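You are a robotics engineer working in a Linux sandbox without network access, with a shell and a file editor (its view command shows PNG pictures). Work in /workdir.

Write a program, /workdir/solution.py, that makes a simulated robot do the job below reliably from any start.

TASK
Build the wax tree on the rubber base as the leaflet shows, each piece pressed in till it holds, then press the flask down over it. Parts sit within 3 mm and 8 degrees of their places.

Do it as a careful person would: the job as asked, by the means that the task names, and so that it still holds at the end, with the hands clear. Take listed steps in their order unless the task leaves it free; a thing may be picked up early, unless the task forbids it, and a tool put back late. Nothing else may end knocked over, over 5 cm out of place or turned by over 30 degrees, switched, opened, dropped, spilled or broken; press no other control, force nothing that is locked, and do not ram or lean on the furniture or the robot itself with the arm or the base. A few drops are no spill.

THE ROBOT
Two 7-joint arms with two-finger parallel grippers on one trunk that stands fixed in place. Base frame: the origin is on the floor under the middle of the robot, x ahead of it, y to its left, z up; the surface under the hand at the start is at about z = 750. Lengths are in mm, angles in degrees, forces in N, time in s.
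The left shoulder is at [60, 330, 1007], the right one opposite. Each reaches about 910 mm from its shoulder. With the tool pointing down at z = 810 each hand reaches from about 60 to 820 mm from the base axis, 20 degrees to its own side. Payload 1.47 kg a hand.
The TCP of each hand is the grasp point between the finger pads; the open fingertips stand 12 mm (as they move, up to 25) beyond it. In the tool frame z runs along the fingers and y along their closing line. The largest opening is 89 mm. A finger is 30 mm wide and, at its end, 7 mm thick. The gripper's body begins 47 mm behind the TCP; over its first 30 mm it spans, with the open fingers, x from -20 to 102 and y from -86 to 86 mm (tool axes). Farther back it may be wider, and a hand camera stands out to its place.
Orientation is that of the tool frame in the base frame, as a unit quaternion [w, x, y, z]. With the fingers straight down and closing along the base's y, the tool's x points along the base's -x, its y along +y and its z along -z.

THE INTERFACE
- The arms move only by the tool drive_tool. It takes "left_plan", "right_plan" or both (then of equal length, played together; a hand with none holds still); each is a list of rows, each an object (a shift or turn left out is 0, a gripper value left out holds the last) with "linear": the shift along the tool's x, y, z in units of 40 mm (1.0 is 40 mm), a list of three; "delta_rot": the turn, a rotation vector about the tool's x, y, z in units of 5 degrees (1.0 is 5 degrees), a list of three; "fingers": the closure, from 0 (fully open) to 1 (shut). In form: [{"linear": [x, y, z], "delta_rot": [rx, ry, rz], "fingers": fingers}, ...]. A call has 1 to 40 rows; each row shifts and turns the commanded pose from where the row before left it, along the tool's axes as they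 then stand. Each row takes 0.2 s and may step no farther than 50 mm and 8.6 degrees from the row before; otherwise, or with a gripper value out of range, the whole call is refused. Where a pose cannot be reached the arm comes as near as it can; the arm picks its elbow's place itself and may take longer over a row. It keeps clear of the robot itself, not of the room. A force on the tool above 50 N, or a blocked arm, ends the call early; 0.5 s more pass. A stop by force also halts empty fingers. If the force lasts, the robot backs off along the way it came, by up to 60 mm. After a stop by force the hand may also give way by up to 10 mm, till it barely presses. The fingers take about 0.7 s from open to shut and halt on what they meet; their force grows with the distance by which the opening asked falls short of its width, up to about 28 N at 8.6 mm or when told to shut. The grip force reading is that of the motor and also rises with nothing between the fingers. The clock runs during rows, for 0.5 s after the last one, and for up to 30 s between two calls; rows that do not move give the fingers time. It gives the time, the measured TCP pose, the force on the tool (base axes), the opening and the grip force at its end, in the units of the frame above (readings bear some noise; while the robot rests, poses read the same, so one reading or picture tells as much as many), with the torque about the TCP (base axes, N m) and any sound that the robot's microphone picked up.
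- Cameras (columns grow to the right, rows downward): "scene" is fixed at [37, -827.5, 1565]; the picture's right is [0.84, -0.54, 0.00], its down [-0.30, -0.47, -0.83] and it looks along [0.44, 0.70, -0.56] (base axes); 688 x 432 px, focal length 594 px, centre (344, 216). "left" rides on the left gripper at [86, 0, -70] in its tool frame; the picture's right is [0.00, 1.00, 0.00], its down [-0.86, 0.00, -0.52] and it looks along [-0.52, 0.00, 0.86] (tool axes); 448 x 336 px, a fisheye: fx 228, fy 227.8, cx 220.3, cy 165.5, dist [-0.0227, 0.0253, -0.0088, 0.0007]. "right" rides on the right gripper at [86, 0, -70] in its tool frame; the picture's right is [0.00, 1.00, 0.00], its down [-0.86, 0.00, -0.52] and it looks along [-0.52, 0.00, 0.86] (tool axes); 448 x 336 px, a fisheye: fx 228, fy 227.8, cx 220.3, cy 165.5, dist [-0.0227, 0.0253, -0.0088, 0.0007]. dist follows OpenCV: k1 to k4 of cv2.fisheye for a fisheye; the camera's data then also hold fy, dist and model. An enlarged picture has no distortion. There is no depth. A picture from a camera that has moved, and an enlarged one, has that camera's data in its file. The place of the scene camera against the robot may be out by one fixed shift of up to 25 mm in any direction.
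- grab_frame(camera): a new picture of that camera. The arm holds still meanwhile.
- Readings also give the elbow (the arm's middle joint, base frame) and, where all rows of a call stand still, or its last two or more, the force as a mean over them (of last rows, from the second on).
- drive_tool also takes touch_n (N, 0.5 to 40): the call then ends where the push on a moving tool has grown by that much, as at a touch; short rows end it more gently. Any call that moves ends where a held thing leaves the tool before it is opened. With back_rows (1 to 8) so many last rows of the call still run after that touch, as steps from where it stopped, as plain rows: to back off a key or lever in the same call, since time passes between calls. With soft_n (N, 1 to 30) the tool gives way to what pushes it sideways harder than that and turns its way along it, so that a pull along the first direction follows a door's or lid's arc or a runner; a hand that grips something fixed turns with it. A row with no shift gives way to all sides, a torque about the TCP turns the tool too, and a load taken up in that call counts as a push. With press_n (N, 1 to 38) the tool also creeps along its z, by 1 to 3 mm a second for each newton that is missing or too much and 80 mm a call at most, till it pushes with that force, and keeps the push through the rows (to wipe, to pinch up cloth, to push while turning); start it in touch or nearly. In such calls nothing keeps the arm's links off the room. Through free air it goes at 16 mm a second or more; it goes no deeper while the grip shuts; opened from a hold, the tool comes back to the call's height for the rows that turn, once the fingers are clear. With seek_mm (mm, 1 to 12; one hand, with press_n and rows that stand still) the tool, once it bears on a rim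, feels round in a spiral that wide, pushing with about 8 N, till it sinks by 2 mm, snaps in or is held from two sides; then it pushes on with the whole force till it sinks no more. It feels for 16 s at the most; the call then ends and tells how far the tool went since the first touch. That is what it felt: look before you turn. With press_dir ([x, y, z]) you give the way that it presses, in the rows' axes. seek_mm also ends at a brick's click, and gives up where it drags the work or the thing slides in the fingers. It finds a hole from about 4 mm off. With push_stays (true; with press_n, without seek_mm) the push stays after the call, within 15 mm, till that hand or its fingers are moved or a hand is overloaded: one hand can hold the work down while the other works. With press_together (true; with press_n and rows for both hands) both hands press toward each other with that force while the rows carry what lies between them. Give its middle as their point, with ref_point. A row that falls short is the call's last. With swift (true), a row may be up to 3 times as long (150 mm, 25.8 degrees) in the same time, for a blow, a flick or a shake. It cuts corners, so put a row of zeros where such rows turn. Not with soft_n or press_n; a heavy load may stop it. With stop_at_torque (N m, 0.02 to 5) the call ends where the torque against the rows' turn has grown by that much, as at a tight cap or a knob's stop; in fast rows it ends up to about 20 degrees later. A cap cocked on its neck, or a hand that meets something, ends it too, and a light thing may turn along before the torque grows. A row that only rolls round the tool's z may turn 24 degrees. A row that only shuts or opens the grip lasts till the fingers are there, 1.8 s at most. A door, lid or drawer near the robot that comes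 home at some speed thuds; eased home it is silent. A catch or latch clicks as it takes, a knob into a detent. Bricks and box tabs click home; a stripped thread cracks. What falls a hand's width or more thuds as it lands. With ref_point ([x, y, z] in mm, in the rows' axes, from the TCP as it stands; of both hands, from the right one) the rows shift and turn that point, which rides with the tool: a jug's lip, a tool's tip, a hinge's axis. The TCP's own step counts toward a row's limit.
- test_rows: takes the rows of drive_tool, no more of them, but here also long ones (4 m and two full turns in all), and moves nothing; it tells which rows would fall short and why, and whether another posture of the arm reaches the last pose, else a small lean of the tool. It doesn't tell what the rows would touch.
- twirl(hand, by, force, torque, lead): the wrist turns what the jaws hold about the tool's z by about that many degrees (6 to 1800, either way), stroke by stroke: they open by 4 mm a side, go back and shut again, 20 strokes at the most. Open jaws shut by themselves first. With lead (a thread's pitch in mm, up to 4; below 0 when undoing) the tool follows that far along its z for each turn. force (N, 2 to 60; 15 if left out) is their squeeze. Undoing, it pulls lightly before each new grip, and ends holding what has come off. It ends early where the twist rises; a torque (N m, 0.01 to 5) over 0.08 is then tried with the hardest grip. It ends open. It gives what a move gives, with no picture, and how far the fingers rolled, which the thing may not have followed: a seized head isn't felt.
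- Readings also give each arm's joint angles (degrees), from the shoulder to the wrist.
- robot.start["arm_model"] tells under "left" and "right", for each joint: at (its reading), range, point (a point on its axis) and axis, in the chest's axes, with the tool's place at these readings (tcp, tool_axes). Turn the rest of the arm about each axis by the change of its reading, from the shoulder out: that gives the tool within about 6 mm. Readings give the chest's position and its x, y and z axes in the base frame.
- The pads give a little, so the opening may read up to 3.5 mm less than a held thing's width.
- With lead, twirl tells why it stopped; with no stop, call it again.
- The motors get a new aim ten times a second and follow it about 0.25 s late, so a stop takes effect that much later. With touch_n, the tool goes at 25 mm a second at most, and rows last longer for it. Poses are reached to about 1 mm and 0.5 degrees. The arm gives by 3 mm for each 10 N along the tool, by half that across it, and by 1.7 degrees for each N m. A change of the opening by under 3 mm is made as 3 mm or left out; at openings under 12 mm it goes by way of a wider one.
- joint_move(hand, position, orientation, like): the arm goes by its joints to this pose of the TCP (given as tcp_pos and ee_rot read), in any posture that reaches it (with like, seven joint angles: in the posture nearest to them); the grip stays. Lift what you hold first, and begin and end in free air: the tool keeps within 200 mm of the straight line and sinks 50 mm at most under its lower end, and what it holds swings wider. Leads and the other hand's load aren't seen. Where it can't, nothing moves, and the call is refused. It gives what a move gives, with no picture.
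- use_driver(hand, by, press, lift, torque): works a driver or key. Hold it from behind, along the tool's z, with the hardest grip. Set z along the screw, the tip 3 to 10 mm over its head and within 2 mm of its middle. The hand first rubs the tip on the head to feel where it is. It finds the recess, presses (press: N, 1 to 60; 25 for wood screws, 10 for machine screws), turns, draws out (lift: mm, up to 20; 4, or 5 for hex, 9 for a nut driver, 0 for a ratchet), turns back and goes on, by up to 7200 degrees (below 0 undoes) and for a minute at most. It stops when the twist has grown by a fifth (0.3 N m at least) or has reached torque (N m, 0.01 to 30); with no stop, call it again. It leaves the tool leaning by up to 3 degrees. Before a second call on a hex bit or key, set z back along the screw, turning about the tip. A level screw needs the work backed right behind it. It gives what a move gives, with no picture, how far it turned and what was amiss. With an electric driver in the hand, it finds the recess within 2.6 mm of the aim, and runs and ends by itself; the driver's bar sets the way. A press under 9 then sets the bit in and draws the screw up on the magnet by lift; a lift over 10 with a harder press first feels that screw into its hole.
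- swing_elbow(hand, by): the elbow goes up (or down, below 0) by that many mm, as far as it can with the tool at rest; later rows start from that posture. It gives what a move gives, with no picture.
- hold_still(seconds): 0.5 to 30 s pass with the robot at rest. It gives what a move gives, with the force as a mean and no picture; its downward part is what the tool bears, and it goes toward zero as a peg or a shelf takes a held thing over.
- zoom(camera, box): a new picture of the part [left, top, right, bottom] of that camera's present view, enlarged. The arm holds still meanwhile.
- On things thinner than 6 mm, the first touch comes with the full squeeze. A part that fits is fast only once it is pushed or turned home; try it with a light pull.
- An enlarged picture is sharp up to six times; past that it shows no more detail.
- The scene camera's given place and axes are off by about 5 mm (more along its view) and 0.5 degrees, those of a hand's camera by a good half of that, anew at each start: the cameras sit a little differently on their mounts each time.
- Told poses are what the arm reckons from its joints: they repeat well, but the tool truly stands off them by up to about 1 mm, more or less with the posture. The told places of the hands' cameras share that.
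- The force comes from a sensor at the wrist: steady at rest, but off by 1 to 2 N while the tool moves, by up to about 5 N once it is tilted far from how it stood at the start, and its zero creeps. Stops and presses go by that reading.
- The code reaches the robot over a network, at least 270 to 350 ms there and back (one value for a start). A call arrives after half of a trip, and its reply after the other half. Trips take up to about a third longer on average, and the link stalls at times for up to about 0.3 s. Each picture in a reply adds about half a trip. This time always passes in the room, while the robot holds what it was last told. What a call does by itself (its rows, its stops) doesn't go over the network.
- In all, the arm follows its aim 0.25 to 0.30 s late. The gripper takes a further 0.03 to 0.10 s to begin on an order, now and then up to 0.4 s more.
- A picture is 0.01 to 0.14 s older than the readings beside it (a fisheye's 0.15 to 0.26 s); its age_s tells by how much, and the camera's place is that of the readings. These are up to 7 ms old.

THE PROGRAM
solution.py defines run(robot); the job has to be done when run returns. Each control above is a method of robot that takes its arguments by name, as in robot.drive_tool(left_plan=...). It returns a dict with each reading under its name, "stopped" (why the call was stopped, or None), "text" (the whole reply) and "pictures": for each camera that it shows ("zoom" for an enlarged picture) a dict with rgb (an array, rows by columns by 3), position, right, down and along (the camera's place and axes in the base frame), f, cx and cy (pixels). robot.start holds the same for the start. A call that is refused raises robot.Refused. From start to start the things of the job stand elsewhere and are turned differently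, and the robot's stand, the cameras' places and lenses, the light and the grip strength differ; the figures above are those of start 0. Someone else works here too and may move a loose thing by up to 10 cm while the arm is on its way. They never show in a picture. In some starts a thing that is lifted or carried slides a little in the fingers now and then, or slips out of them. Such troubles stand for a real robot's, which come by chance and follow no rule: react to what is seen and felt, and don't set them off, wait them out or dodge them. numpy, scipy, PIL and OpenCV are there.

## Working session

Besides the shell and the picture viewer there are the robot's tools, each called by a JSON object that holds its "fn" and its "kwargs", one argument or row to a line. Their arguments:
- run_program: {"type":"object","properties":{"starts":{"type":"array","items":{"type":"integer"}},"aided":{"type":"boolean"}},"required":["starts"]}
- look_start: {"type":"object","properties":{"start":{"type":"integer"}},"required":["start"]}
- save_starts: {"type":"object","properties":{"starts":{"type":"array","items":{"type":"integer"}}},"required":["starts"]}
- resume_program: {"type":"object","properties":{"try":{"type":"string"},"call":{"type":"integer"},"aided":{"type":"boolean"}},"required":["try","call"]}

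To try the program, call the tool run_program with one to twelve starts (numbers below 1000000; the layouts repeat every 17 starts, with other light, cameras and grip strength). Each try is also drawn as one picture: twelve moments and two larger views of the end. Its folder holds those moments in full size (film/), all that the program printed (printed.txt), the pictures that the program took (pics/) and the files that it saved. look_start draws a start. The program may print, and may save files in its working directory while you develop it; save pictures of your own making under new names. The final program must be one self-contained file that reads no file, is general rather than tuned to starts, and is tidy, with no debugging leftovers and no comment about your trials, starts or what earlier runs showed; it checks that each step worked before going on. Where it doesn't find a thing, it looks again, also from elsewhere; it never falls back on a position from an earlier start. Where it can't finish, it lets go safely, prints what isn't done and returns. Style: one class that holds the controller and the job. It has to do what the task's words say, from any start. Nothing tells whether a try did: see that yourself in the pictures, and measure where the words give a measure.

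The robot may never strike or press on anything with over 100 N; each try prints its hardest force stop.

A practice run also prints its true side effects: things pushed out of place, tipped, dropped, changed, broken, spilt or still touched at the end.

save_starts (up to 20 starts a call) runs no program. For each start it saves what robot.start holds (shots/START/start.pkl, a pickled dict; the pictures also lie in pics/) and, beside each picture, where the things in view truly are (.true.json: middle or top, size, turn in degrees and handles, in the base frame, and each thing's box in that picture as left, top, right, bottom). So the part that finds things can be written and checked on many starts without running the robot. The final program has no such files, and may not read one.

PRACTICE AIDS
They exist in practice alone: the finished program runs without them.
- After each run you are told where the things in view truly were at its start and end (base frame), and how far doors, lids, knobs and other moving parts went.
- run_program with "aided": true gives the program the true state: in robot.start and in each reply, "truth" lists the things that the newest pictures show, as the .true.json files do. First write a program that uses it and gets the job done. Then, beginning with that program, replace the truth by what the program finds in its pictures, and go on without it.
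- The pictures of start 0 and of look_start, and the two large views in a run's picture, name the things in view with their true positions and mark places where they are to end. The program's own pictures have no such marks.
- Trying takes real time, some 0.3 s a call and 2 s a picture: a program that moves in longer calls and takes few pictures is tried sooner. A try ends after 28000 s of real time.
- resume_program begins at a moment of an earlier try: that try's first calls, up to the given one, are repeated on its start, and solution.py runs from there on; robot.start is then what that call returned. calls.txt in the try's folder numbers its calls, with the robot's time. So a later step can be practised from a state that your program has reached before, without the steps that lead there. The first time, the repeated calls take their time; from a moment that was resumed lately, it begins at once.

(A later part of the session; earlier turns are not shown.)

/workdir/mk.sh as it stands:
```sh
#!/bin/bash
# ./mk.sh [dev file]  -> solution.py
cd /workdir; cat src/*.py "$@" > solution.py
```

```bash
cd /workdir && for r in 067_start121 067_start113; do echo == $r; awk '/RES forced/{p=1} p' runs/$r/log.txt | grep -E "RES|route|pick|twist|snap|!!|move " | cut -c1-150 | head -50; done; cp -r src bak/src_068; ./mk.sh && python3 -m py_compile solution.py && awk 'length>140' solution.py | wc -l && diff solution.py bak/solution_066_final.py; tail -n 3 solution.py
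```

```text
== 067_start121
[453 950]  RES forced 9 -73.27669293697954
[453 950] route  signet seat 9 rough_grasps left z[ 0.2 -0.5 -0.9] take[ -5  50   1  62  31  64 -90] put[ -5  49   1  64  31  62 -89] (1s)
[466 978]  pick True l [771.3 283.7 881.2] o19.9 F[0.1 0.1 0.3] (14s)
[467 979]  twist True l [770.7 283.6 880.9] o19.9 F[0.1 0.2 0.4] (1s)
[470 982] move True l [765.7 298.5 906.6] o24.1 F[0.1 0.  0.1] (18s)
[470 982] route  signet home 9 grasps left z[ 0.1 -0.2 -1. ] take[ -19   51   43   69  -45   61 -133] put[  0  48   0  61  13  62 119] (0s)
[480 1002]  pick True l [769.9 267.7 893. ] o9.1 F[ 0.3 -0.1  1.1] (9s)
[480 1002]  twist False l [769.9 267.7 893. ] o9.1 F[ 0.3 -0.1  1.1] (0s)
[501 1046]   heard: snap 15.0 [('heard', 'snap')]
[504 1051] move True l [769.4 282.1 906.3] o13.6 F[ 0.1 -0.1  0.7] (49s)
[512 1068] route  signet seat 10 grasps left z[ 0.7 -0.7 -0.1] take[ 13  25   0 117   0  37  99] put[  21   45  -37  110  133   81 -128] (3s)
[523 1093]  pick True l [563.8 205.1 774.9] o19.9 F[ 0.2 -0.4  0.9] (11s)
[548 1142] move True l [708.  313.6 871.2] o24.8 F[-0.1  0.   0.4] (56s)
[548 1142]  RES forced 10 -37.213811771278586
[548 1142] route  signet seat 10 rough_grasps left z[-0. -0. -1.] take[  3  49   0  57   0  73 -33] put[  3  49   0  57   0  73 -37] (1s)
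[562 1172]  pick True l [740.4 284.2 886.8] o19.9 F[ 0.3 -0.3  0.4] (14s)
[563 1174]  twist True l [740.7 285.2 886.5] o19.9 F[ 0.2 -0.6  0.6] (1s)
[566 1177] move True l [740.4 285.3 916.3] o24.1 F[ 0.1 -0.4  0.4] (18s)
[566 1177] route  signet home 10 grasps left z[-0. -0. -1.] take[   3   51    0   52    0   75 -127] put[  3  49   0  55   0  74 -52] (0s)
[576 1197]  pick True l [747.8 284.1 891. ] o9.1 F[ 0.4 -0.4  0.4] (10s)
[577 1201]  twist True l [742.3 284.3 891.1] o9.1 F[ 0.5 -0.6  0.3] (3s)
[578 1204]   heard: snap 15.0 [('heard', 'snap')]
[581 1208] move True l [741.2 286.5 904.8] o13.6 F[ 0.5 -0.6  0.3] (19s)
[586 1217] route  signet seat 11 grasps left z[ 0.5  0.9 -0.1] take[ 73  37 -38 108  31  45 128] put[ 29  63   0  64 -85  84 127] (5s)
[598 1250]  pick True l [489.9  -6.6 774.7] o19.9 F[ 0.2 -0.6  0.7] (14s)
[621 1291] move True l [747.2 194.6 871.8] o24.1 F[ 0.7 -0.9  1.1] (53s)
[621 1291]  RES forced 11 62.01498866826392
[621 1291] route None signet (3s)
[621 1291] route  signet home 11 grasps left z[ 0.1 -0.2 -1. ] take[  5  43   0  70   6  52 -25] put[  3  49   0  59  13  63 -60] (0s)
[632 1316]  pick True l [771.6 237.6 894.3] o9.1 F[ 0.7 -0.3  0.3] (11s)
[656 1358]   heard: snap 15.0 [('heard', 'snap')]
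[659 1362] move True l [769.1 243.6 905.8] o13.6 F[ 0.6 -0.5  0.4] (51s)
== 067_start113
[560 1110]  RES forced 9 -104.64875409986297
[560 1110] route  signet seat 9 rough_grasps left z[-0.3 -0.4 -0.9] take[  -1   25    0   99   31   67 -122] put[ -28   44   41   79   -3   82 -124] (
[573 1134]  pick True l [599.1 244.9 881.1] o19.9 F[-0.3 -0.1  0.4] (11s)
[574 1136]  twist True l [605.9 241.1 881.2] o19.9 F[-0.3 -0.2  0.2] (2s)
[577 1139] move True l [616.2 251.9 907. ] o24.1 F[-0.4 -0.5 -0.2] (16s)
[577 1139] route  signet home 9 grasps left z[ 0.  0. -1.] take[ 49  25 -44 104  20  58 133] put[ 10  18   0 105   0  55 101] (0s)
[587 1161]  pick True l [597.9 227.4 894.2] o9.2 F[-0.4 -0.5  0. ] (11s)
[588 1163]  twist True l [594.8 226.1 894.5] o9.2 F[-0.2 -0.5 -0.1] (2s)
[589 1166]   heard: snap 15.0 [('heard', 'snap')]
[592 1170] move True l [597.8 225.9 910.3] o13.7 F[-0.3 -0.4 -0.1] (19s)
[597 1178] route  signet seat 14 grasps left z[ 1.   0.3 -0.1] take[ 38  38   0  94   0  46 -62] put[ -23   11   53  150 -131   74  132] (2s)
[608 1205]  pick True l [528.4 -48.6 775.3] o20.4 F[-0.1 -0.3  0.4] (11s)
[626 1237] move True l [520.3 214.2 909.5] o24.1 F[-1.5 -1.   1. ] (40s)
[626 1237]  RES forced 10 17.293285673791885
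[626 1237] route  signet seat 14 rough_grasps left z[-0. -0. -1.] take[ 11  11   0 110   0  57  28] put[ 11  11   0 110   0  57  11] (1s)
[635 1254]  pick True l [567.1 229.6 918.9] o19.9 F[-0.3 -0.3  0.1] (8s)
[659 1293] move True l [571.  230.2 951.9] o24.1 F[-0.5 -0.2 -0.2] (45s)
[659 1293] route  signet home 10 grasps left z[-0.  0. -1.] take[ 11  11   0 110   0  58 -78] put[  7  14   0 112   0  53  98] (1s)
[670 1314]  pick True l [567.8 225.9 923. ] o9.2 F[-0.3 -0.3  0. ] (11s)
[694 1354]   heard: snap 15.0 [('heard', 'snap')]
[697 1359] move True l [576.  261.5 909.1] o13.7 F[-0.5 -0.3 -0.4] (47s)
[705 1372] route  signet seat 11 grasps right z[ 0.   1.  -0.1] take[ 57  17   0 130   0  32 -60] put[  58   55  -36   92  130   81 -132] (3s)
[718 1404]  pick True r [305.   62.8 775.1] o19.9 F[-0.2  0.6  0.6] (13s)
[744 1448] move True r [584.6 154.8 871.6] o24.9 F[6.1 2.4 2.7] (52s)
[744 1448]  RES forced 11 87.81568030219874
[744 1448] route  signet seat 11 rough_grasps left z[ 0. -0. -1.] take[ 14  16   0 109   0  53 -77] put[ 14  16   0 110   0  53 -92] (1s)
[759 1481]  pick True l [574.8 199.9 885.7] o19.9 F[-0.6 -0.2 -0.2] (15s)
[760 1482]  twist True l [573.5 199.4 886. ] o19.9 F[-0.3  0.   0. ] (2s)
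[763 1486] move True l [573.5 199.7 915.7] o24.1 F[-0.5 -0.1 -0.5] (19s)
[763 1486] route  signet home 11 grasps left z[-0.  0. -1.] take[ 13  16   0 108   0  55  -2] put[ 14  15   0 109   0  54 -78] (0s)
[773 1503]  pick True l [578.9 203.6 893.9] o9.2 F[-0.7 -0.3 -0.2] (11s)
[774 1507]  twist True l [573.9 200.3 894.1] o9.2 F[-0.4 -0.1 -0.3] (3s)
[775 1510]   heard: snap 15.0 [('heard', 'snap')]
[778 1514] move True l [574.7 197.3 909.1] o13.7 F[-0.7 -0.1 -0.5] (19s)
0
1460,1462c1460,1461
<     def rests(self, thing, number, least_room):
<         """The poses in which a thing may be left loosely in a seat, to be taken again from above with that much room."""
<         kind, points = thing.kind, self.obstacles(without=thing)
---
>     def rests(self, kind, number, least_room):
>         """The poses in which a part may be left loosely in a seat, to be taken again from above with that much room."""
1467c1466
<         tools = (self.seats(number, 15)[:, None] @ np.array([way.tool for way in ways])).reshape(-1, 4, 4)
---
>         tools, points = (self.seats(number, 15)[:, None] @ np.array([way.tool for way in ways])).reshape(-1, 4, 4), self.obstacles()
1483,1484d1481
<             for least_room in (2.5, 1.6, LEAST_ROOM) if kind in RINGS else ():
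<                 yield 'seat', thing.seat, rough_grasps, self.rests(thing, thing.seat, least_room)
1492c1489
<                 yield 'seat', seat, choose, self.rests(thing, seat, least_room)
---
>                 yield 'seat', seat, choose, self.rests(kind, seat, least_room)

def run(robot):
    WaxTreeBuilder(robot).build()
```

{"fn": "run_program", "kwargs": {
  "starts": [123,124,125,126,127,128,129,130,131,132]
}}

```text
start 123: the program ran to its end; ended at 1798 s after 893 calls; force stops 0; side effects: none; picture: runs/068_start123/film.png
truly, at the start (base frame, mm): rubber sprue base middle [628.0, 33.0, 762.0], turned -95.0 degrees; wax stem middle [429.0, 141.0, 756.0], turned -71.0 degrees; red wax tier middle [416.0, 213.0, 778.0], turned 101.0 degrees; wax band middle [488.0, -70.0, 772.0], turned -95.0 degrees; wax band middle [523.0, -122.0, 772.0], turned -95.0 degrees; wax band middle [568.0, -78.0, 772.0], turned -95.0 degrees; wax band middle [603.0, -129.0, 772.0], turned -95.0 degrees; wax band middle [647.0, -85.0, 772.0], turned -95.0 degrees; yellow wax tier middle [659.0, 360.0, 778.0], turned 12.0 degrees; wax signet middle [432.0, 62.0, 753.0], turned -54.0 degrees; wax signet middle [517.0, 113.0, 753.0], turned 95.0 degrees; wax signet middle [537.0, 11.0, 753.0], turned -30.0 degrees; wax signet middle [461.0, -268.0, 753.0], turned -35.0 degrees; wax signet middle [736.0, 98.0, 753.0], turned 84.0 degrees; wax dome middle [473.0, -196.0, 754.0], turned 137.0 degrees; perforated flask middle [650.0, -259.0, 794.0], turned -138.0 degrees
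truly, at the end (base frame, mm): rubber sprue base middle [632.0, 31.0, 762.0], turned -94.0 degrees; wax stem middle [632.0, 31.0, 778.0], turned 73.0 degrees; red wax tier middle [630.0, 29.0, 816.0], turned 127.0 degrees; wax band middle [659.0, 31.0, 811.0], turned 92.0 degrees; wax band middle [641.0, 5.0, 811.0], turned -90.0 degrees; wax band middle [640.0, 57.0, 811.0], turned 94.0 degrees; wax band middle [610.0, 15.0, 811.0], turned 87.0 degrees; wax band middle [610.0, 46.0, 811.0], turned -89.0 degrees; yellow wax tier middle [633.0, 33.0, 857.0], turned -18.0 degrees; wax signet middle [640.0, 57.0, 859.0], turned 94.0 degrees; wax signet middle [659.0, 31.0, 859.0], turned 90.0 degrees; wax signet middle [640.0, 5.0, 859.0], turned 89.0 degrees; wax signet middle [610.0, 15.0, 859.0], turned 89.0 degrees; wax signet middle [610.0, 47.0, 859.0], turned 90.0 degrees; wax dome middle [632.0, 31.0, 890.0], turned 90.0 degrees; perforated flask middle [632.0, 31.0, 833.0], turned -71.0 degrees
The tree is built and the flask is pressed down over it.

start 124: the program ran to its end; ended at 1866 s after 923 calls; force stops 0; side effects: none; picture: runs/068_start124/film.png
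truly, at the start (base frame, mm): rubber sprue base middle [688.0, 179.0, 762.0], turned -13.0 degrees; wax stem middle [570.0, 157.0, 756.0], turned -30.0 degrees; red wax tier middle [750.0, 386.0, 784.0], turned 158.0 degrees; wax band middle [485.0, 24.0, 772.0], turned -90.0 degrees; wax band middle [525.0, -24.0, 772.0], turned -90.0 degrees; wax band middle [565.0, 24.0, 772.0], turned -90.0 degrees; wax band middle [605.0, -24.0, 772.0], turned -90.0 degrees; wax band middle [645.0, 24.0, 772.0], turned -90.0 degrees; yellow wax tier middle [477.0, 169.0, 773.0], turned 70.0 degrees; wax signet middle [691.0, -189.0, 753.0], turned 60.0 degrees; wax signet middle [445.0, -105.0, 753.0], turned 2.0 degrees; wax signet middle [563.0, 228.0, 753.0], turned 152.0 degrees; wax signet middle [715.0, 67.0, 753.0], turned -72.0 degrees; wax signet middle [563.0, 100.0, 753.0], turned 72.0 degrees; wax dome middle [480.0, 82.0, 754.0], turned 12.0 degrees; perforated flask middle [560.0, -142.0, 794.0], turned -167.0 degrees
truly, at the end (base frame, mm): rubber sprue base middle [692.0, 180.0, 762.0], turned -15.0 degrees; wax stem middle [692.0, 180.0, 778.0], turned -90.0 degrees; red wax tier middle [690.0, 178.0, 816.0], turned 127.0 degrees; wax band middle [719.0, 180.0, 811.0], turned -89.0 degrees; wax band middle [701.0, 154.0, 811.0], turned 89.0 degrees; wax band middle [700.0, 205.0, 811.0], turned -88.0 degrees; wax band middle [670.0, 195.0, 811.0], turned 94.0 degrees; wax band middle [670.0, 163.0, 811.0], turned 87.0 degrees; yellow wax tier middle [690.0, 181.0, 857.0], turned 55.0 degrees; wax signet middle [670.0, 163.0, 859.0], turned 90.0 degrees; wax signet middle [701.0, 154.0, 859.0], turned 89.0 degrees; wax signet middle [700.0, 205.0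, 859.0], turned -87.0 degrees; wax signet middle [670.0, 195.0, 859.0], turned 93.0 degrees; wax signet middle [719.0, 180.0, 859.0], turned 91.0 degrees; wax dome middle [692.0, 180.0, 890.0], turned 91.0 degrees; perforated flask middle [692.0, 180.0, 833.0], turned -57.0 degrees
The tree is built and the flask is pressed down over it.

start 125: the program ran to its end; ended at 1821 s after 887 calls; force stops 0; side effects: none; picture: runs/068_start125/film.png
truly, at the start (base frame, mm): rubber sprue base middle [587.0, 128.0, 762.0], turned -172.0 degrees; wax stem middle [546.0, -152.0, 756.0], turned -39.0 degrees; red wax tier middle [613.0, 344.0, 792.0], turned 167.0 degrees; wax band middle [535.0, -26.0, 772.0], turned -90.0 degrees; wax band middle [575.0, -74.0, 772.0], turned -90.0 degrees; wax band middle [615.0, -26.0, 772.0], turned -90.0 degrees; wax band middle [655.0, -74.0, 772.0], turned -90.0 degrees; wax band middle [695.0, -26.0, 772.0], turned -90.0 degrees; yellow wax tier middle [485.0, 265.0, 773.0], turned -92.0 degrees; wax signet middle [558.0, -297.0, 753.0], turned 48.0 degrees; wax signet middle [483.0, 157.0, 753.0], turned 177.0 degrees; wax signet middle [756.0, 111.0, 753.0], turned 62.0 degrees; wax signet middle [705.0, 46.0, 753.0], turned 33.0 degrees; wax signet middle [583.0, 35.0, 753.0], turned 118.0 degrees; wax dome middle [702.0, 125.0, 754.0], turned -1.0 degrees; perforated flask middle [714.0, -164.0, 794.0], turned -98.0 degrees
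truly, at the end (base frame, mm): rubber sprue base middle [594.0, 126.0, 762.0], turned -173.0 degrees; wax stem middle [594.0, 126.0, 778.0], turned 61.0 degrees; red wax tier middle [595.0, 123.0, 816.0], turned -161.0 degrees; wax band middle [621.0, 126.0, 811.0], turned 92.0 degrees; wax band middle [603.0, 100.0, 811.0], turned -90.0 degrees; wax band middle [602.0, 151.0, 811.0], turned 93.0 degrees; wax band middle [572.0, 109.0, 811.0], turned 90.0 degrees; wax band middle [572.0, 141.0, 811.0], turned -89.0 degrees; yellow wax tier middle [597.0, 126.0, 857.0], turned -89.0 degrees; wax signet middle [572.0, 141.0, 859.0], turned 93.0 degrees; wax signet middle [621.0, 126.0, 859.0], turned -89.0 degrees; wax signet middle [573.0, 109.0, 859.0], turned -90.0 degrees; wax signet middle [603.0, 100.0, 859.0], turned 92.0 degrees; wax signet middle [602.0, 151.0, 859.0], turned 91.0 degrees; wax dome middle [594.0, 126.0, 890.0], turned 92.0 degrees; perforated flask middle [594.0, 126.0, 833.0], turned -176.0 degrees
The tree is built and the flask is pressed down over it.

start 126: the program ran to its end; ended at 2060 s after 1011 calls; force stops 0; side effects: none; picture: runs/068_start126/film.png
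truly, at the start (base frame, mm): rubber sprue base middle [598.0, 198.0, 762.0], turned -80.0 degrees; wax stem middle [384.0, 485.0, 756.0], turned -33.0 degrees; red wax tier middle [632.0, 434.0, 792.0], turned 84.0 degrees; wax band middle [400.0, 66.0, 772.0], turned -93.0 degrees; wax band middle [438.0, 16.0, 772.0], turned -93.0 degrees; wax band middle [480.0, 62.0, 772.0], turned -93.0 degrees; wax band middle [518.0, 12.0, 772.0], turned -93.0 degrees; wax band middle [560.0, 58.0, 772.0], turned -93.0 degrees; yellow wax tier middle [413.0, 203.0, 773.0], turned -119.0 degrees; wax signet middle [633.0, -41.0, 753.0], turned 70.0 degrees; wax signet middle [510.0, -71.0, 753.0], turned 6.0 degrees; wax signet middle [552.0, -68.0, 753.0], turned -131.0 degrees; wax signet middle [332.0, 15.0, 753.0], turned 174.0 degrees; wax signet middle [518.0, 301.0, 753.0], turned -110.0 degrees; wax dome middle [588.0, -132.0, 754.0], turned 99.0 degrees; perforated flask middle [393.0, -102.0, 794.0], turned -69.0 degrees
truly, at the end (base frame, mm): 
The tree is built and the flask is pressed down over it.

start 127: the program ran to its end; ended at 2348 s after 1170 calls; force stops 0; side effects: none; picture: runs/068_start127/film.png
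truly, at the start (base frame, mm): rubber sprue base middle [671.0, 95.0, 762.0], turned 27.0 degrees; wax stem middle [434.0, 183.0, 756.0], turned 104.0 degrees; red wax tier middle [515.0, 348.0, 785.0], turned -79.0 degrees; wax band middle [485.0, -26.0, 772.0], turned -90.0 degrees; wax band middle [525.0, -74.0, 772.0], turned -90.0 degrees; wax band middle [565.0, -26.0, 772.0], turned -90.0 degrees; wax band middle [605.0, -74.0, 772.0], turned -90.0 degrees; wax band middle [645.0, -26.0, 772.0], turned -90.0 degrees; yellow wax tier middle [620.0, 289.0, 787.0], turned 9.0 degrees; wax signet middle [782.0, -214.0, 753.0], turned -142.0 degrees; wax signet middle [465.0, 60.0, 753.0], turned -43.0 degrees; wax signet middle [769.0, -105.0, 753.0], turned -101.0 degrees; wax signet middle [567.0, 161.0, 753.0], turned 167.0 degrees; wax signet middle [647.0, -303.0, 753.0], turned 13.0 degrees; wax dome middle [479.0, 121.0, 754.0], turned 154.0 degrees; perforated flask middle [534.0, -254.0, 794.0], turned -97.0 degrees
truly, at the end (base frame, mm): 
The tree is built and the flask is pressed down over it.

start 128: the program ran to its end; ended at 2627 s after 1284 calls; force stops 0; side effects: none; picture: runs/068_start128/film.png
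truly, at the start (base frame, mm): rubber sprue base middle [594.0, 126.0, 762.0], turned -174.0 degrees; wax stem middle [562.0, 439.0, 756.0], turned 41.0 degrees; red wax tier middle [484.0, 392.0, 778.0], turned -76.0 degrees; wax band middle [435.0, 24.0, 772.0], turned -90.0 degrees; wax band middle [475.0, -24.0, 772.0], turned -90.0 degrees; wax band middle [515.0, 24.0, 772.0], turned -90.0 degrees; wax band middle [555.0, -24.0, 772.0], turned -90.0 degrees; wax band middle [595.0, 24.0, 772.0], turned -90.0 degrees; yellow wax tier middle [369.0, 254.0, 773.0], turned 136.0 degrees; wax signet middle [431.0, 112.0, 753.0], turned 8.0 degrees; wax signet middle [498.0, 209.0, 753.0], turned -9.0 degrees; wax signet middle [708.0, 164.0, 753.0], turned 55.0 degrees; wax signet middle [411.0, 177.0, 753.0], turned 18.0 degrees; wax signet middle [712.0, -22.0, 753.0], turned 155.0 degrees; wax dome middle [500.0, -224.0, 754.0], turned 80.0 degrees; perforated flask middle [489.0, -117.0, 794.0], turned -112.0 degrees
truly, at the end (base frame, mm): rubber sprue base middle [598.0, 122.0, 762.0], turned -172.0 degrees; wax stem middle [598.0, 122.0, 778.0], turned 76.0 degrees; red wax tier middle [600.0, 122.0, 816.0], turned -87.0 degrees; wax band middle [605.0, 148.0, 811.0], turned 94.0 degrees; wax band middle [575.0, 137.0, 811.0], turned -86.0 degrees; wax band middle [625.0, 123.0, 811.0], turned -86.0 degrees; wax band middle [577.0, 105.0, 811.0], turned -92.0 degrees; wax band middle [607.0, 97.0, 811.0], turned 93.0 degrees; yellow wax tier middle [596.0, 120.0, 857.0], turned 129.0 degrees; wax signet middle [575.0, 137.0, 859.0], turned 92.0 degrees; wax signet middle [625.0, 123.0, 859.0], turned -87.0 degrees; wax signet middle [607.0, 97.0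, 859.0], turned 92.0 degrees; wax signet middle [605.0, 148.0, 859.0], turned 94.0 degrees; wax signet middle [577.0, 105.0, 859.0], turned 91.0 degrees; wax dome middle [598.0, 122.0, 890.0], turned 92.0 degrees; perforated flask middle [598.0, 122.0, 833.0], turned -176.0 degrees
The tree is built and the flask is pressed down over it.

start 129: the program ran to its end; ended at 1944 s after 998 calls; force stops 0; side effects: none; picture: runs/068_start129/film.png
truly, at the start (base frame, mm): rubber sprue base middle [717.0, 85.0, 762.0], turned -90.0 degrees; wax stem middle [679.0, 208.0, 756.0], turned 143.0 degrees; red wax tier middle [537.0, 385.0, 784.0], turned -81.0 degrees; wax band middle [584.0, -31.0, 772.0], turned -83.0 degrees; wax band middle [630.0, -74.0, 772.0], turned -83.0 degrees; wax band middle [664.0, -22.0, 772.0], turned -83.0 degrees; wax band middle [709.0, -65.0, 772.0], turned -83.0 degrees; wax band middle [743.0, -12.0, 772.0], turned -83.0 degrees; yellow wax tier middle [746.0, 351.0, 782.0], turned -121.0 degrees; wax signet middle [767.0, 198.0, 753.0], turned 47.0 degrees; wax signet middle [742.0, -129.0, 753.0], turned 97.0 degrees; wax signet middle [805.0, -293.0, 753.0], turned 98.0 degrees; wax signet middle [596.0, 188.0, 753.0], turned -139.0 degrees; wax signet middle [510.0, -161.0, 753.0], turned 73.0 degrees; wax dome middle [831.0, 75.0, 754.0], turned 177.0 degrees; perforated flask middle [637.0, -248.0, 794.0], turned -125.0 degrees
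truly, at the end (base frame, mm): rubber sprue base middle [720.0, 84.0, 762.0], turned -91.0 degrees; wax stem middle [720.0, 84.0, 778.0], turned 146.0 degrees; red wax tier middle [719.0, 82.0, 816.0], turned 147.0 degrees; wax band middle [745.0, 93.0, 811.0], turned -68.0 degrees; wax band middle [737.0, 63.0, 811.0], turned -71.0 degrees; wax band middle [719.0, 111.0, 811.0], turned -65.0 degrees; wax band middle [694.0, 91.0, 811.0], turned -70.0 degrees; wax band middle [705.0, 61.0, 811.0], turned -71.0 degrees; yellow wax tier middle [722.0, 82.0, 857.0], turned -141.0 degrees; wax signet middle [737.0, 63.0, 859.0], turned 109.0 degrees; wax signet middle [694.0, 91.0, 859.0], turned 112.0 degrees; wax signet middle [705.0, 61.0, 859.0], turned -72.0 degrees; wax signet middle [745.0, 93.0, 859.0], turned -71.0 degrees; wax signet middle [719.0, 111.0, 859.0], turned -69.0 degrees; wax dome middle [720.0, 84.0, 890.0], turned -69.0 degrees; perforated flask middle [720.0, 84.0, 833.0], turned 12.0 degrees
The tree is built and the flask is pressed down over it.

start 130: the program ran to its end; ended at 1761 s after 890 calls; force stops 0; side effects: none; picture: runs/068_start130/film.png
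truly, at the start (base frame, mm): rubber sprue base middle [564.0, 230.0, 762.0], turned -82.0 degrees; wax stem middle [313.0, 459.0, 756.0], turned 10.0 degrees; red wax tier middle [324.0, 191.0, 778.0], turned -166.0 degrees; wax band middle [385.0, 74.0, 772.0], turned -90.0 degrees; wax band middle [425.0, 26.0, 772.0], turned -90.0 degrees; wax band middle [465.0, 74.0, 772.0], turned -90.0 degrees; wax band middle [505.0, 26.0, 772.0], turned -90.0 degrees; wax band middle [545.0, 74.0, 772.0], turned -90.0 degrees; yellow wax tier middle [406.0, 145.0, 773.0], turned -7.0 degrees; wax signet middle [308.0, 58.0, 753.0], turned -153.0 degrees; wax signet middle [529.0, -36.0, 753.0], turned 12.0 degrees; wax signet middle [367.0, -97.0, 753.0], turned 2.0 degrees; wax signet middle [451.0, 231.0, 753.0], turned -169.0 degrees; wax signet middle [446.0, -101.0, 753.0], turned 161.0 degrees; wax dome middle [603.0, 118.0, 754.0], turned 156.0 degrees; perforated flask middle [626.0, -149.0, 794.0], turned -81.0 degrees
truly, at the end (base frame, mm): rubber sprue base middle [568.0, 229.0, 762.0], turned -84.0 degrees; wax stem middle [568.0, 229.0, 778.0], turned -71.0 degrees; red wax tier middle [569.0, 227.0, 816.0], turned -160.0 degrees; wax band middle [547.0, 212.0, 811.0], turned -92.0 degrees; wax band middle [546.0, 244.0, 811.0], turned 92.0 degrees; wax band middle [595.0, 230.0, 811.0], turned -88.0 degrees; wax band middle [577.0, 204.0, 811.0], turned -91.0 degrees; wax band middle [576.0, 255.0, 811.0], turned 95.0 degrees; yellow wax tier middle [566.0, 230.0, 857.0], turned 56.0 degrees; wax signet middle [577.0, 204.0, 859.0], turned -88.0 degrees; wax signet middle [576.0, 255.0, 859.0], turned -89.0 degrees; wax signet middle [547.0, 212.0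, 859.0], turned 90.0 degrees; wax signet middle [595.0, 230.0, 859.0], turned -89.0 degrees; wax signet middle [546.0, 244.0, 859.0], turned 92.0 degrees; wax dome middle [568.0, 229.0, 890.0], turned -91.0 degrees; perforated flask middle [568.0, 229.0, 833.0], turned -130.0 degrees
The tree is built and the flask is pressed down over it.

start 131: the program ran to its end; ended at 1756 s after 875 calls; force stops 0; side effects: none; picture: runs/068_start131/film.png
truly, at the start (base frame, mm): rubber sprue base middle [623.0, 89.0, 762.0], turned -28.0 degrees; wax stem middle [492.0, 370.0, 756.0], turned -167.0 degrees; red wax tier middle [582.0, 210.0, 786.0], turned -160.0 degrees; wax band middle [435.0, -26.0, 772.0], turned -90.0 degrees; wax band middle [475.0, -74.0, 772.0], turned -90.0 degrees; wax band middle [515.0, -26.0, 772.0], turned -90.0 degrees; wax band middle [555.0, -74.0, 772.0], turned -90.0 degrees; wax band middle [595.0, -26.0, 772.0], turned -90.0 degrees; yellow wax tier middle [383.0, 338.0, 773.0], turned -109.0 degrees; wax signet middle [465.0, 106.0, 753.0], turned 44.0 degrees; wax signet middle [381.0, 172.0, 753.0], turned 12.0 degrees; wax signet middle [492.0, 51.0, 753.0], turned 96.0 degrees; wax signet middle [471.0, -147.0, 753.0], turned -94.0 degrees; wax signet middle [390.0, 60.0, 753.0], turned -93.0 degrees; wax dome middle [395.0, 120.0, 754.0], turned 176.0 degrees; perforated flask middle [659.0, -226.0, 794.0], turned -128.0 degrees
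truly, at the end (base frame, mm): rubber sprue base middle [629.0, 89.0, 762.0], turned -30.0 degrees; wax stem middle [629.0, 89.0, 778.0], turned -139.0 degrees; red wax tier middle [631.0, 89.0, 816.0], turned -89.0 degrees; wax band middle [637.0, 115.0, 811.0], turned 92.0 degrees; wax band middle [607.0, 104.0, 811.0], turned -88.0 degrees; wax band middle [656.0, 89.0, 811.0], turned 91.0 degrees; wax band middle [607.0, 72.0, 811.0], turned -90.0 degrees; wax band middle [638.0, 63.0, 811.0], turned 89.0 degrees; yellow wax tier middle [630.0, 86.0, 857.0], turned -161.0 degrees; wax signet middle [656.0, 89.0, 859.0], turned 91.0 degrees; wax signet middle [607.0, 72.0, 859.0], turned 89.0 degrees; wax signet middle [637.0, 115.0, 859.0], turned 93.0 degrees; wax signet middle [607.0, 104.0, 859.0], turned 92.0 degrees; wax signet middle [638.0, 63.0, 859.0], turned 91.0 degrees; wax dome middle [629.0, 89.0, 890.0], turned 90.0 degrees; perforated flask middle [629.0, 89.0, 833.0], turned -73.0 degrees
The tree is built and the flask is pressed down over it.

start 132: the program ran to its end; ended at 1845 s after 921 calls; force stops 0; side effects: none; picture: runs/068_start132/film.png
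truly, at the start (base frame, mm): rubber sprue base middle [655.0, 221.0, 762.0], turned 94.0 degrees; wax stem middle [684.0, 131.0, 756.0], turned 131.0 degrees; red wax tier middle [624.0, 387.0, 792.0], turned -10.0 degrees; wax band middle [535.0, 74.0, 772.0], turned -90.0 degrees; wax band middle [575.0, 26.0, 772.0], turned -90.0 degrees; wax band middle [615.0, 74.0, 772.0], turned -90.0 degrees; wax band middle [655.0, 26.0, 772.0], turned -90.0 degrees; wax band middle [695.0, 74.0, 772.0], turned -90.0 degrees; yellow wax tier middle [739.0, 353.0, 780.0], turned 55.0 degrees; wax signet middle [556.0, 175.0, 753.0], turned 124.0 degrees; wax signet middle [702.0, -142.0, 753.0], turned 1.0 degrees; wax signet middle [702.0, -47.0, 753.0], turned 170.0 degrees; wax signet middle [748.0, 201.0, 753.0], turned 84.0 degrees; wax signet middle [469.0, 117.0, 753.0], turned 120.0 degrees; wax dome middle [501.0, 233.0, 754.0], turned 6.0 degrees; perforated flask middle [545.0, -95.0, 794.0], turned 33.0 degrees
truly, at the end (base frame, mm): rubber sprue base middle [660.0, 221.0, 762.0], turned 93.0 degrees; wax stem middle [660.0, 221.0, 778.0], turned 64.0 degrees; red wax tier middle [661.0, 224.0, 816.0], turned -16.0 degrees; wax band middle [687.0, 222.0, 811.0], turned -88.0 degrees; wax band middle [668.0, 247.0, 811.0], turned 96.0 degrees; wax band middle [670.0, 196.0, 811.0], turned -91.0 degrees; wax band middle [638.0, 236.0, 811.0], turned -86.0 degrees; wax band middle [639.0, 205.0, 811.0], turned -89.0 degrees; yellow wax tier middle [658.0, 223.0, 857.0], turned 56.0 degrees; wax signet middle [668.0, 247.0, 859.0], turned 93.0 degrees; wax signet middle [639.0, 204.0, 859.0], turned 91.0 degrees; wax signet middle [670.0, 196.0, 859.0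], turned 93.0 degrees; wax signet middle [638.0, 236.0, 859.0], turned 95.0 degrees; wax signet middle [687.0, 222.0, 859.0], turned -90.0 degrees; wax dome middle [660.0, 221.0, 890.0], turned 92.0 degrees; perforated flask middle [660.0, 221.0, 833.0], turned -177.0 degrees
The tree is built and the flask is pressed down over it.
```

```bash
cd /workdir && cmp solution.py runs/068_start132/solution.py && echo same && python3 - <<'EOF'
import cv2, numpy as np, glob, os
def zooms(n): return sorted(glob.glob(f'runs/068_start{n}/pics/*_zoom.png'),key=lambda f:int(os.path.basename(f).split('_')[0]))
rows=[]
for n in (126,127):
    fs=zooms(n); ims=[cv2.resize(cv2.imread(sorted(glob.glob(f'runs/068_start{n}/film/*'))[-1]),(480,300),interpolation=cv2.INTER_AREA)]
    for i in (-19,-18,-17,-1):
        im=cv2.resize(cv2.imread(fs[i]),(300,300),interpolation=cv2.INTER_AREA); cv2.putText(im,'%d:%s'%(n,os.path.basename(fs[i])[:4]),(4,294),0,.5,(0,0,255),1); ims.append(im)
    rows.append(np.hstack(ims))
cv2.imwrite('v/m.jpg',np.vstack(rows))
for n in (127,128):
    fs=zooms(n); fs=[fs[i] for i in np.linspace(10,len(fs)-1,96).astype(int)]; ims=[]
    for f in fs:
        im=cv2.resize(cv2.imread(f),(140,130),interpolation=cv2.INTER_AREA); cv2.putText(im,os.path.basename(f).split('_')[0],(2,126),0,.45,(0,0,255),1); ims.append(im)
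    cv2.imwrite(f'v/m{n}.jpg',np.vstack([np.hstack(ims[i:i+12]) for i in range(0,96,12)]))
EOF
cat runs/068_start*/printed.txt | sort | uniq -c; grep -il -E "thud|slip" runs/068_start*/*.txt
```

```text
same
     10 The tree is built and the flask is pressed down over it.
```

View /workdir/v/m.jpg

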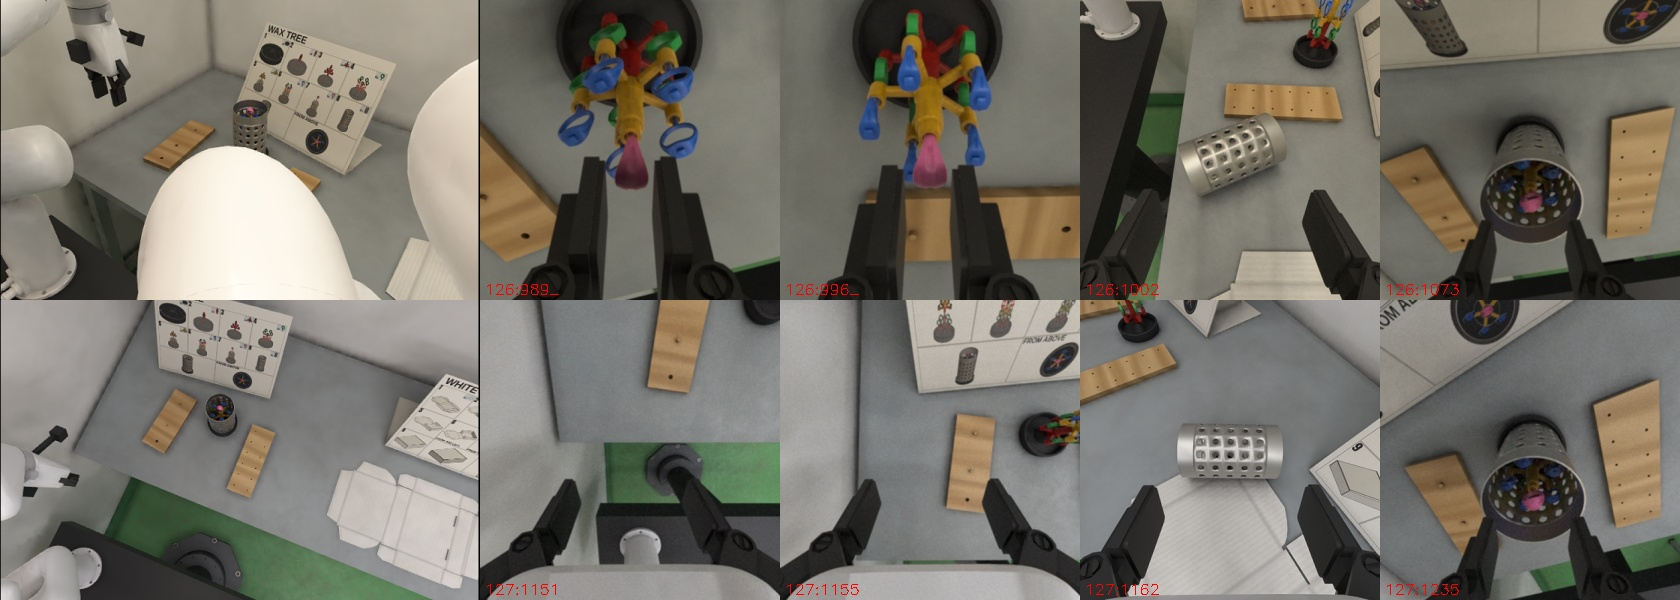

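View /workdir/v/m127.jpg

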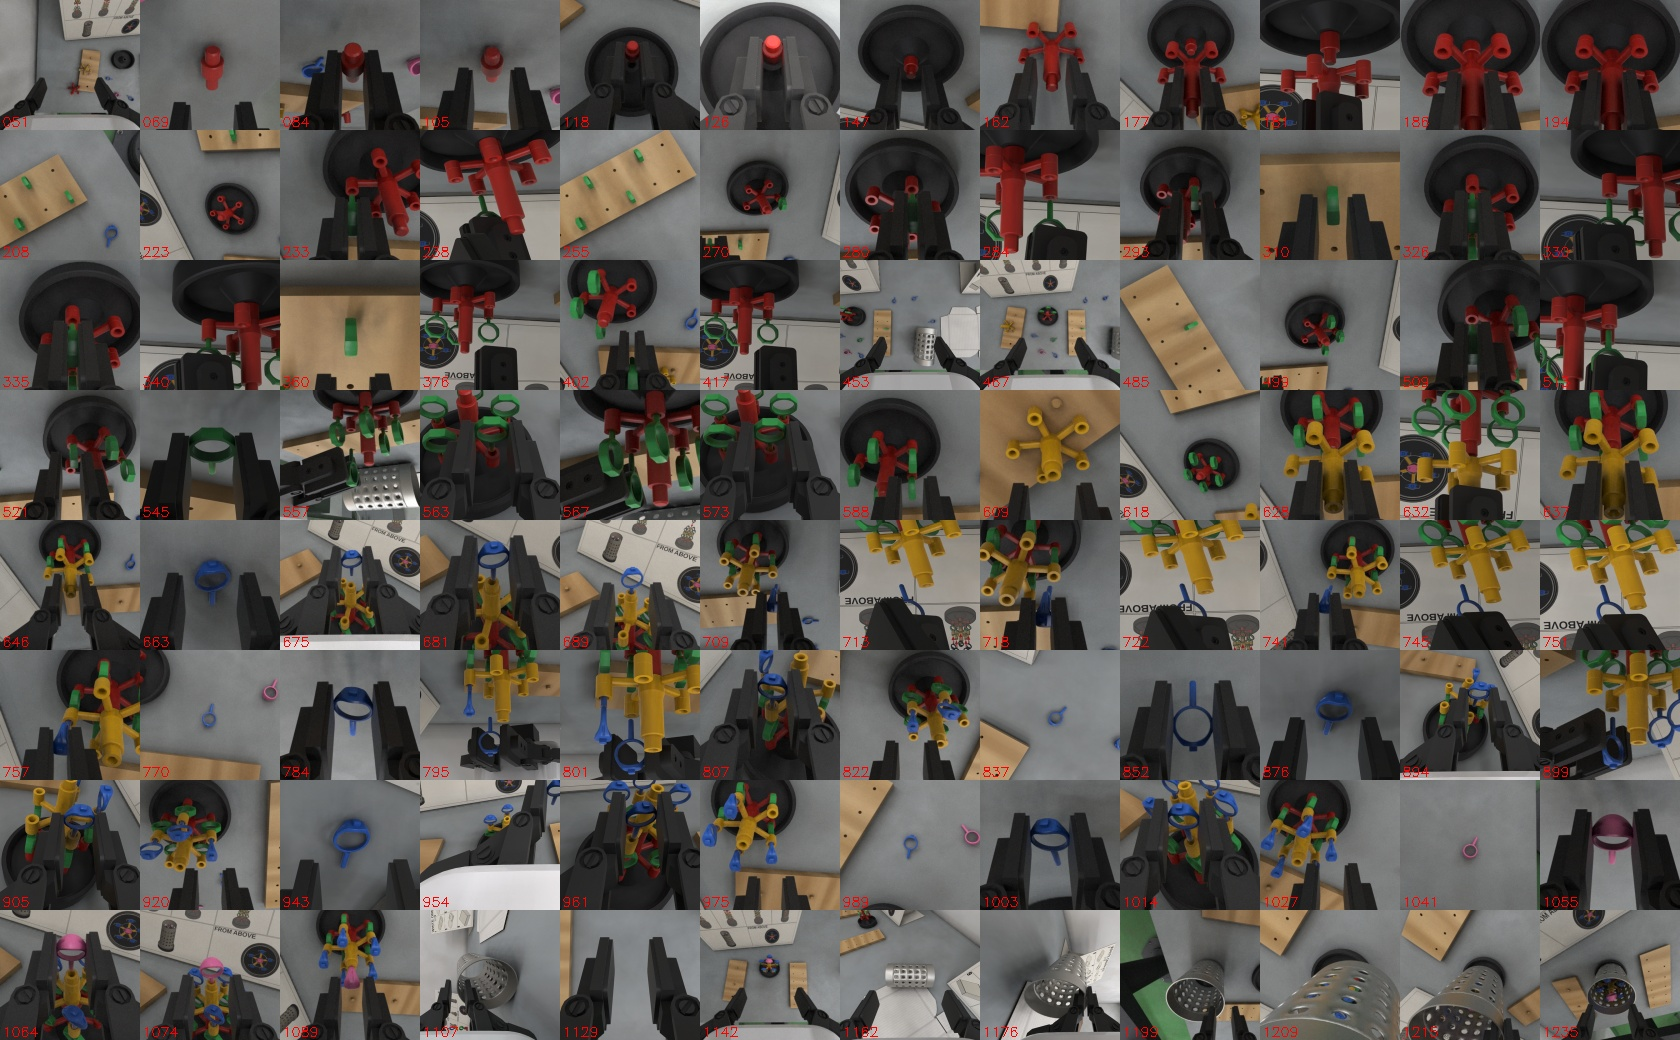

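View /workdir/v/m128.jpg

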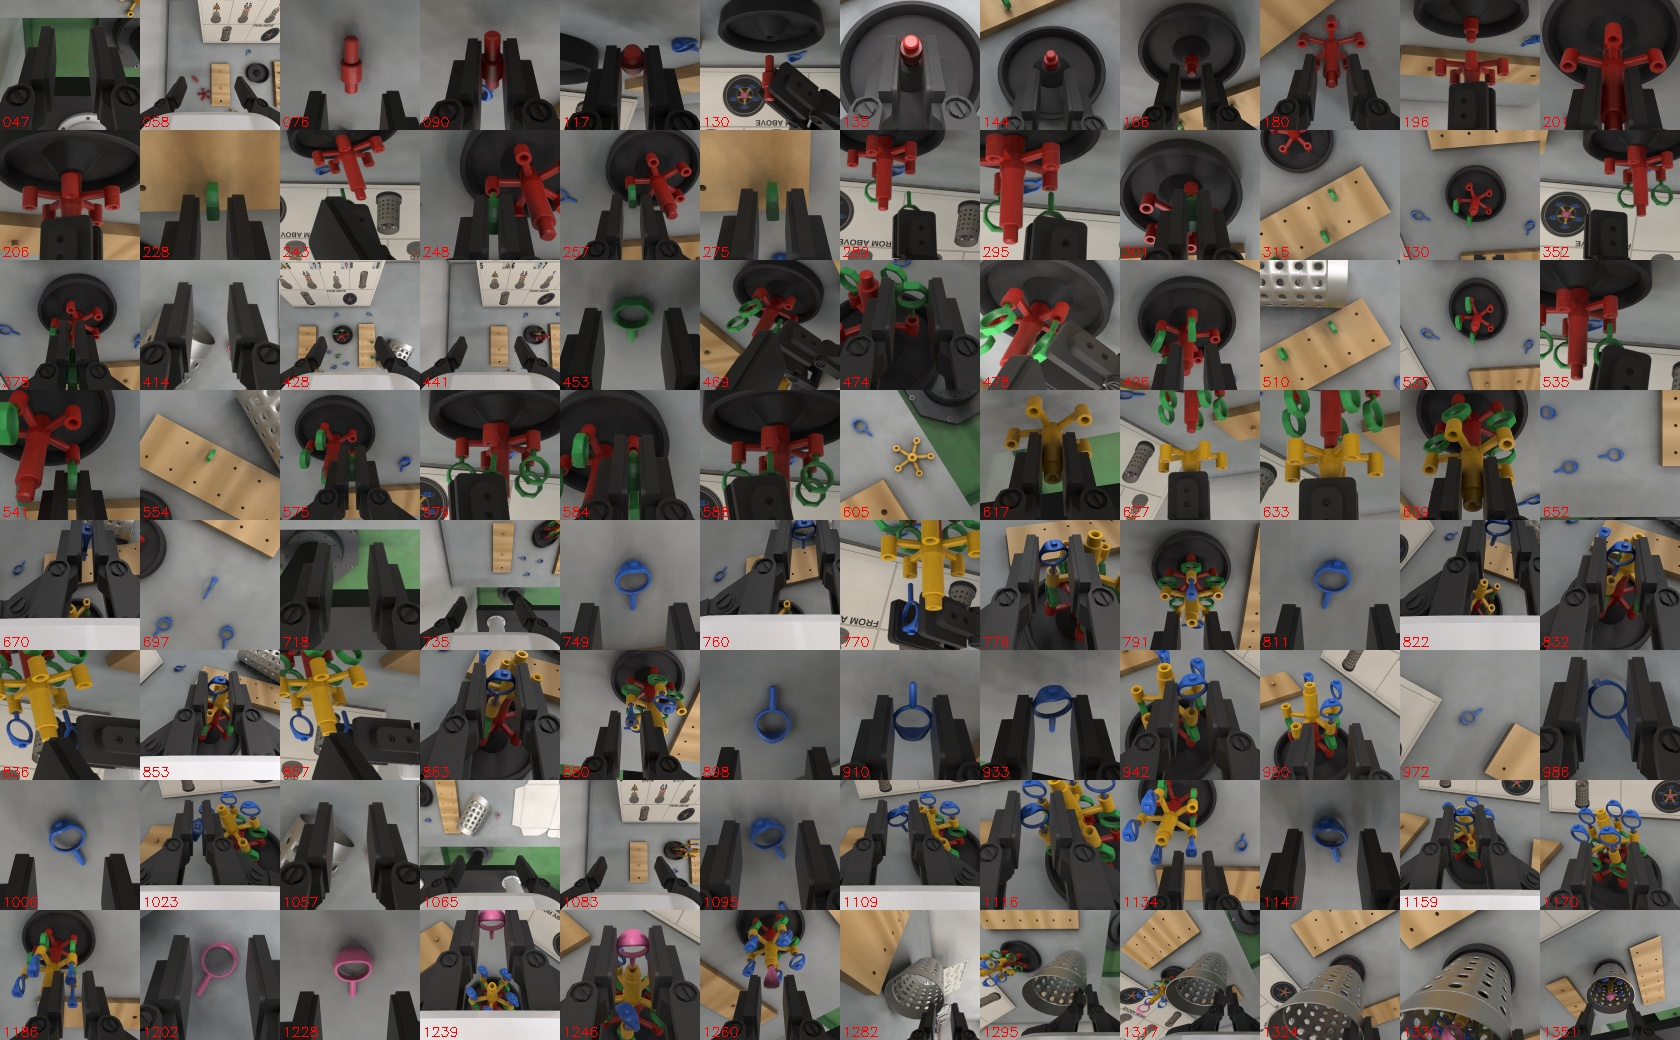

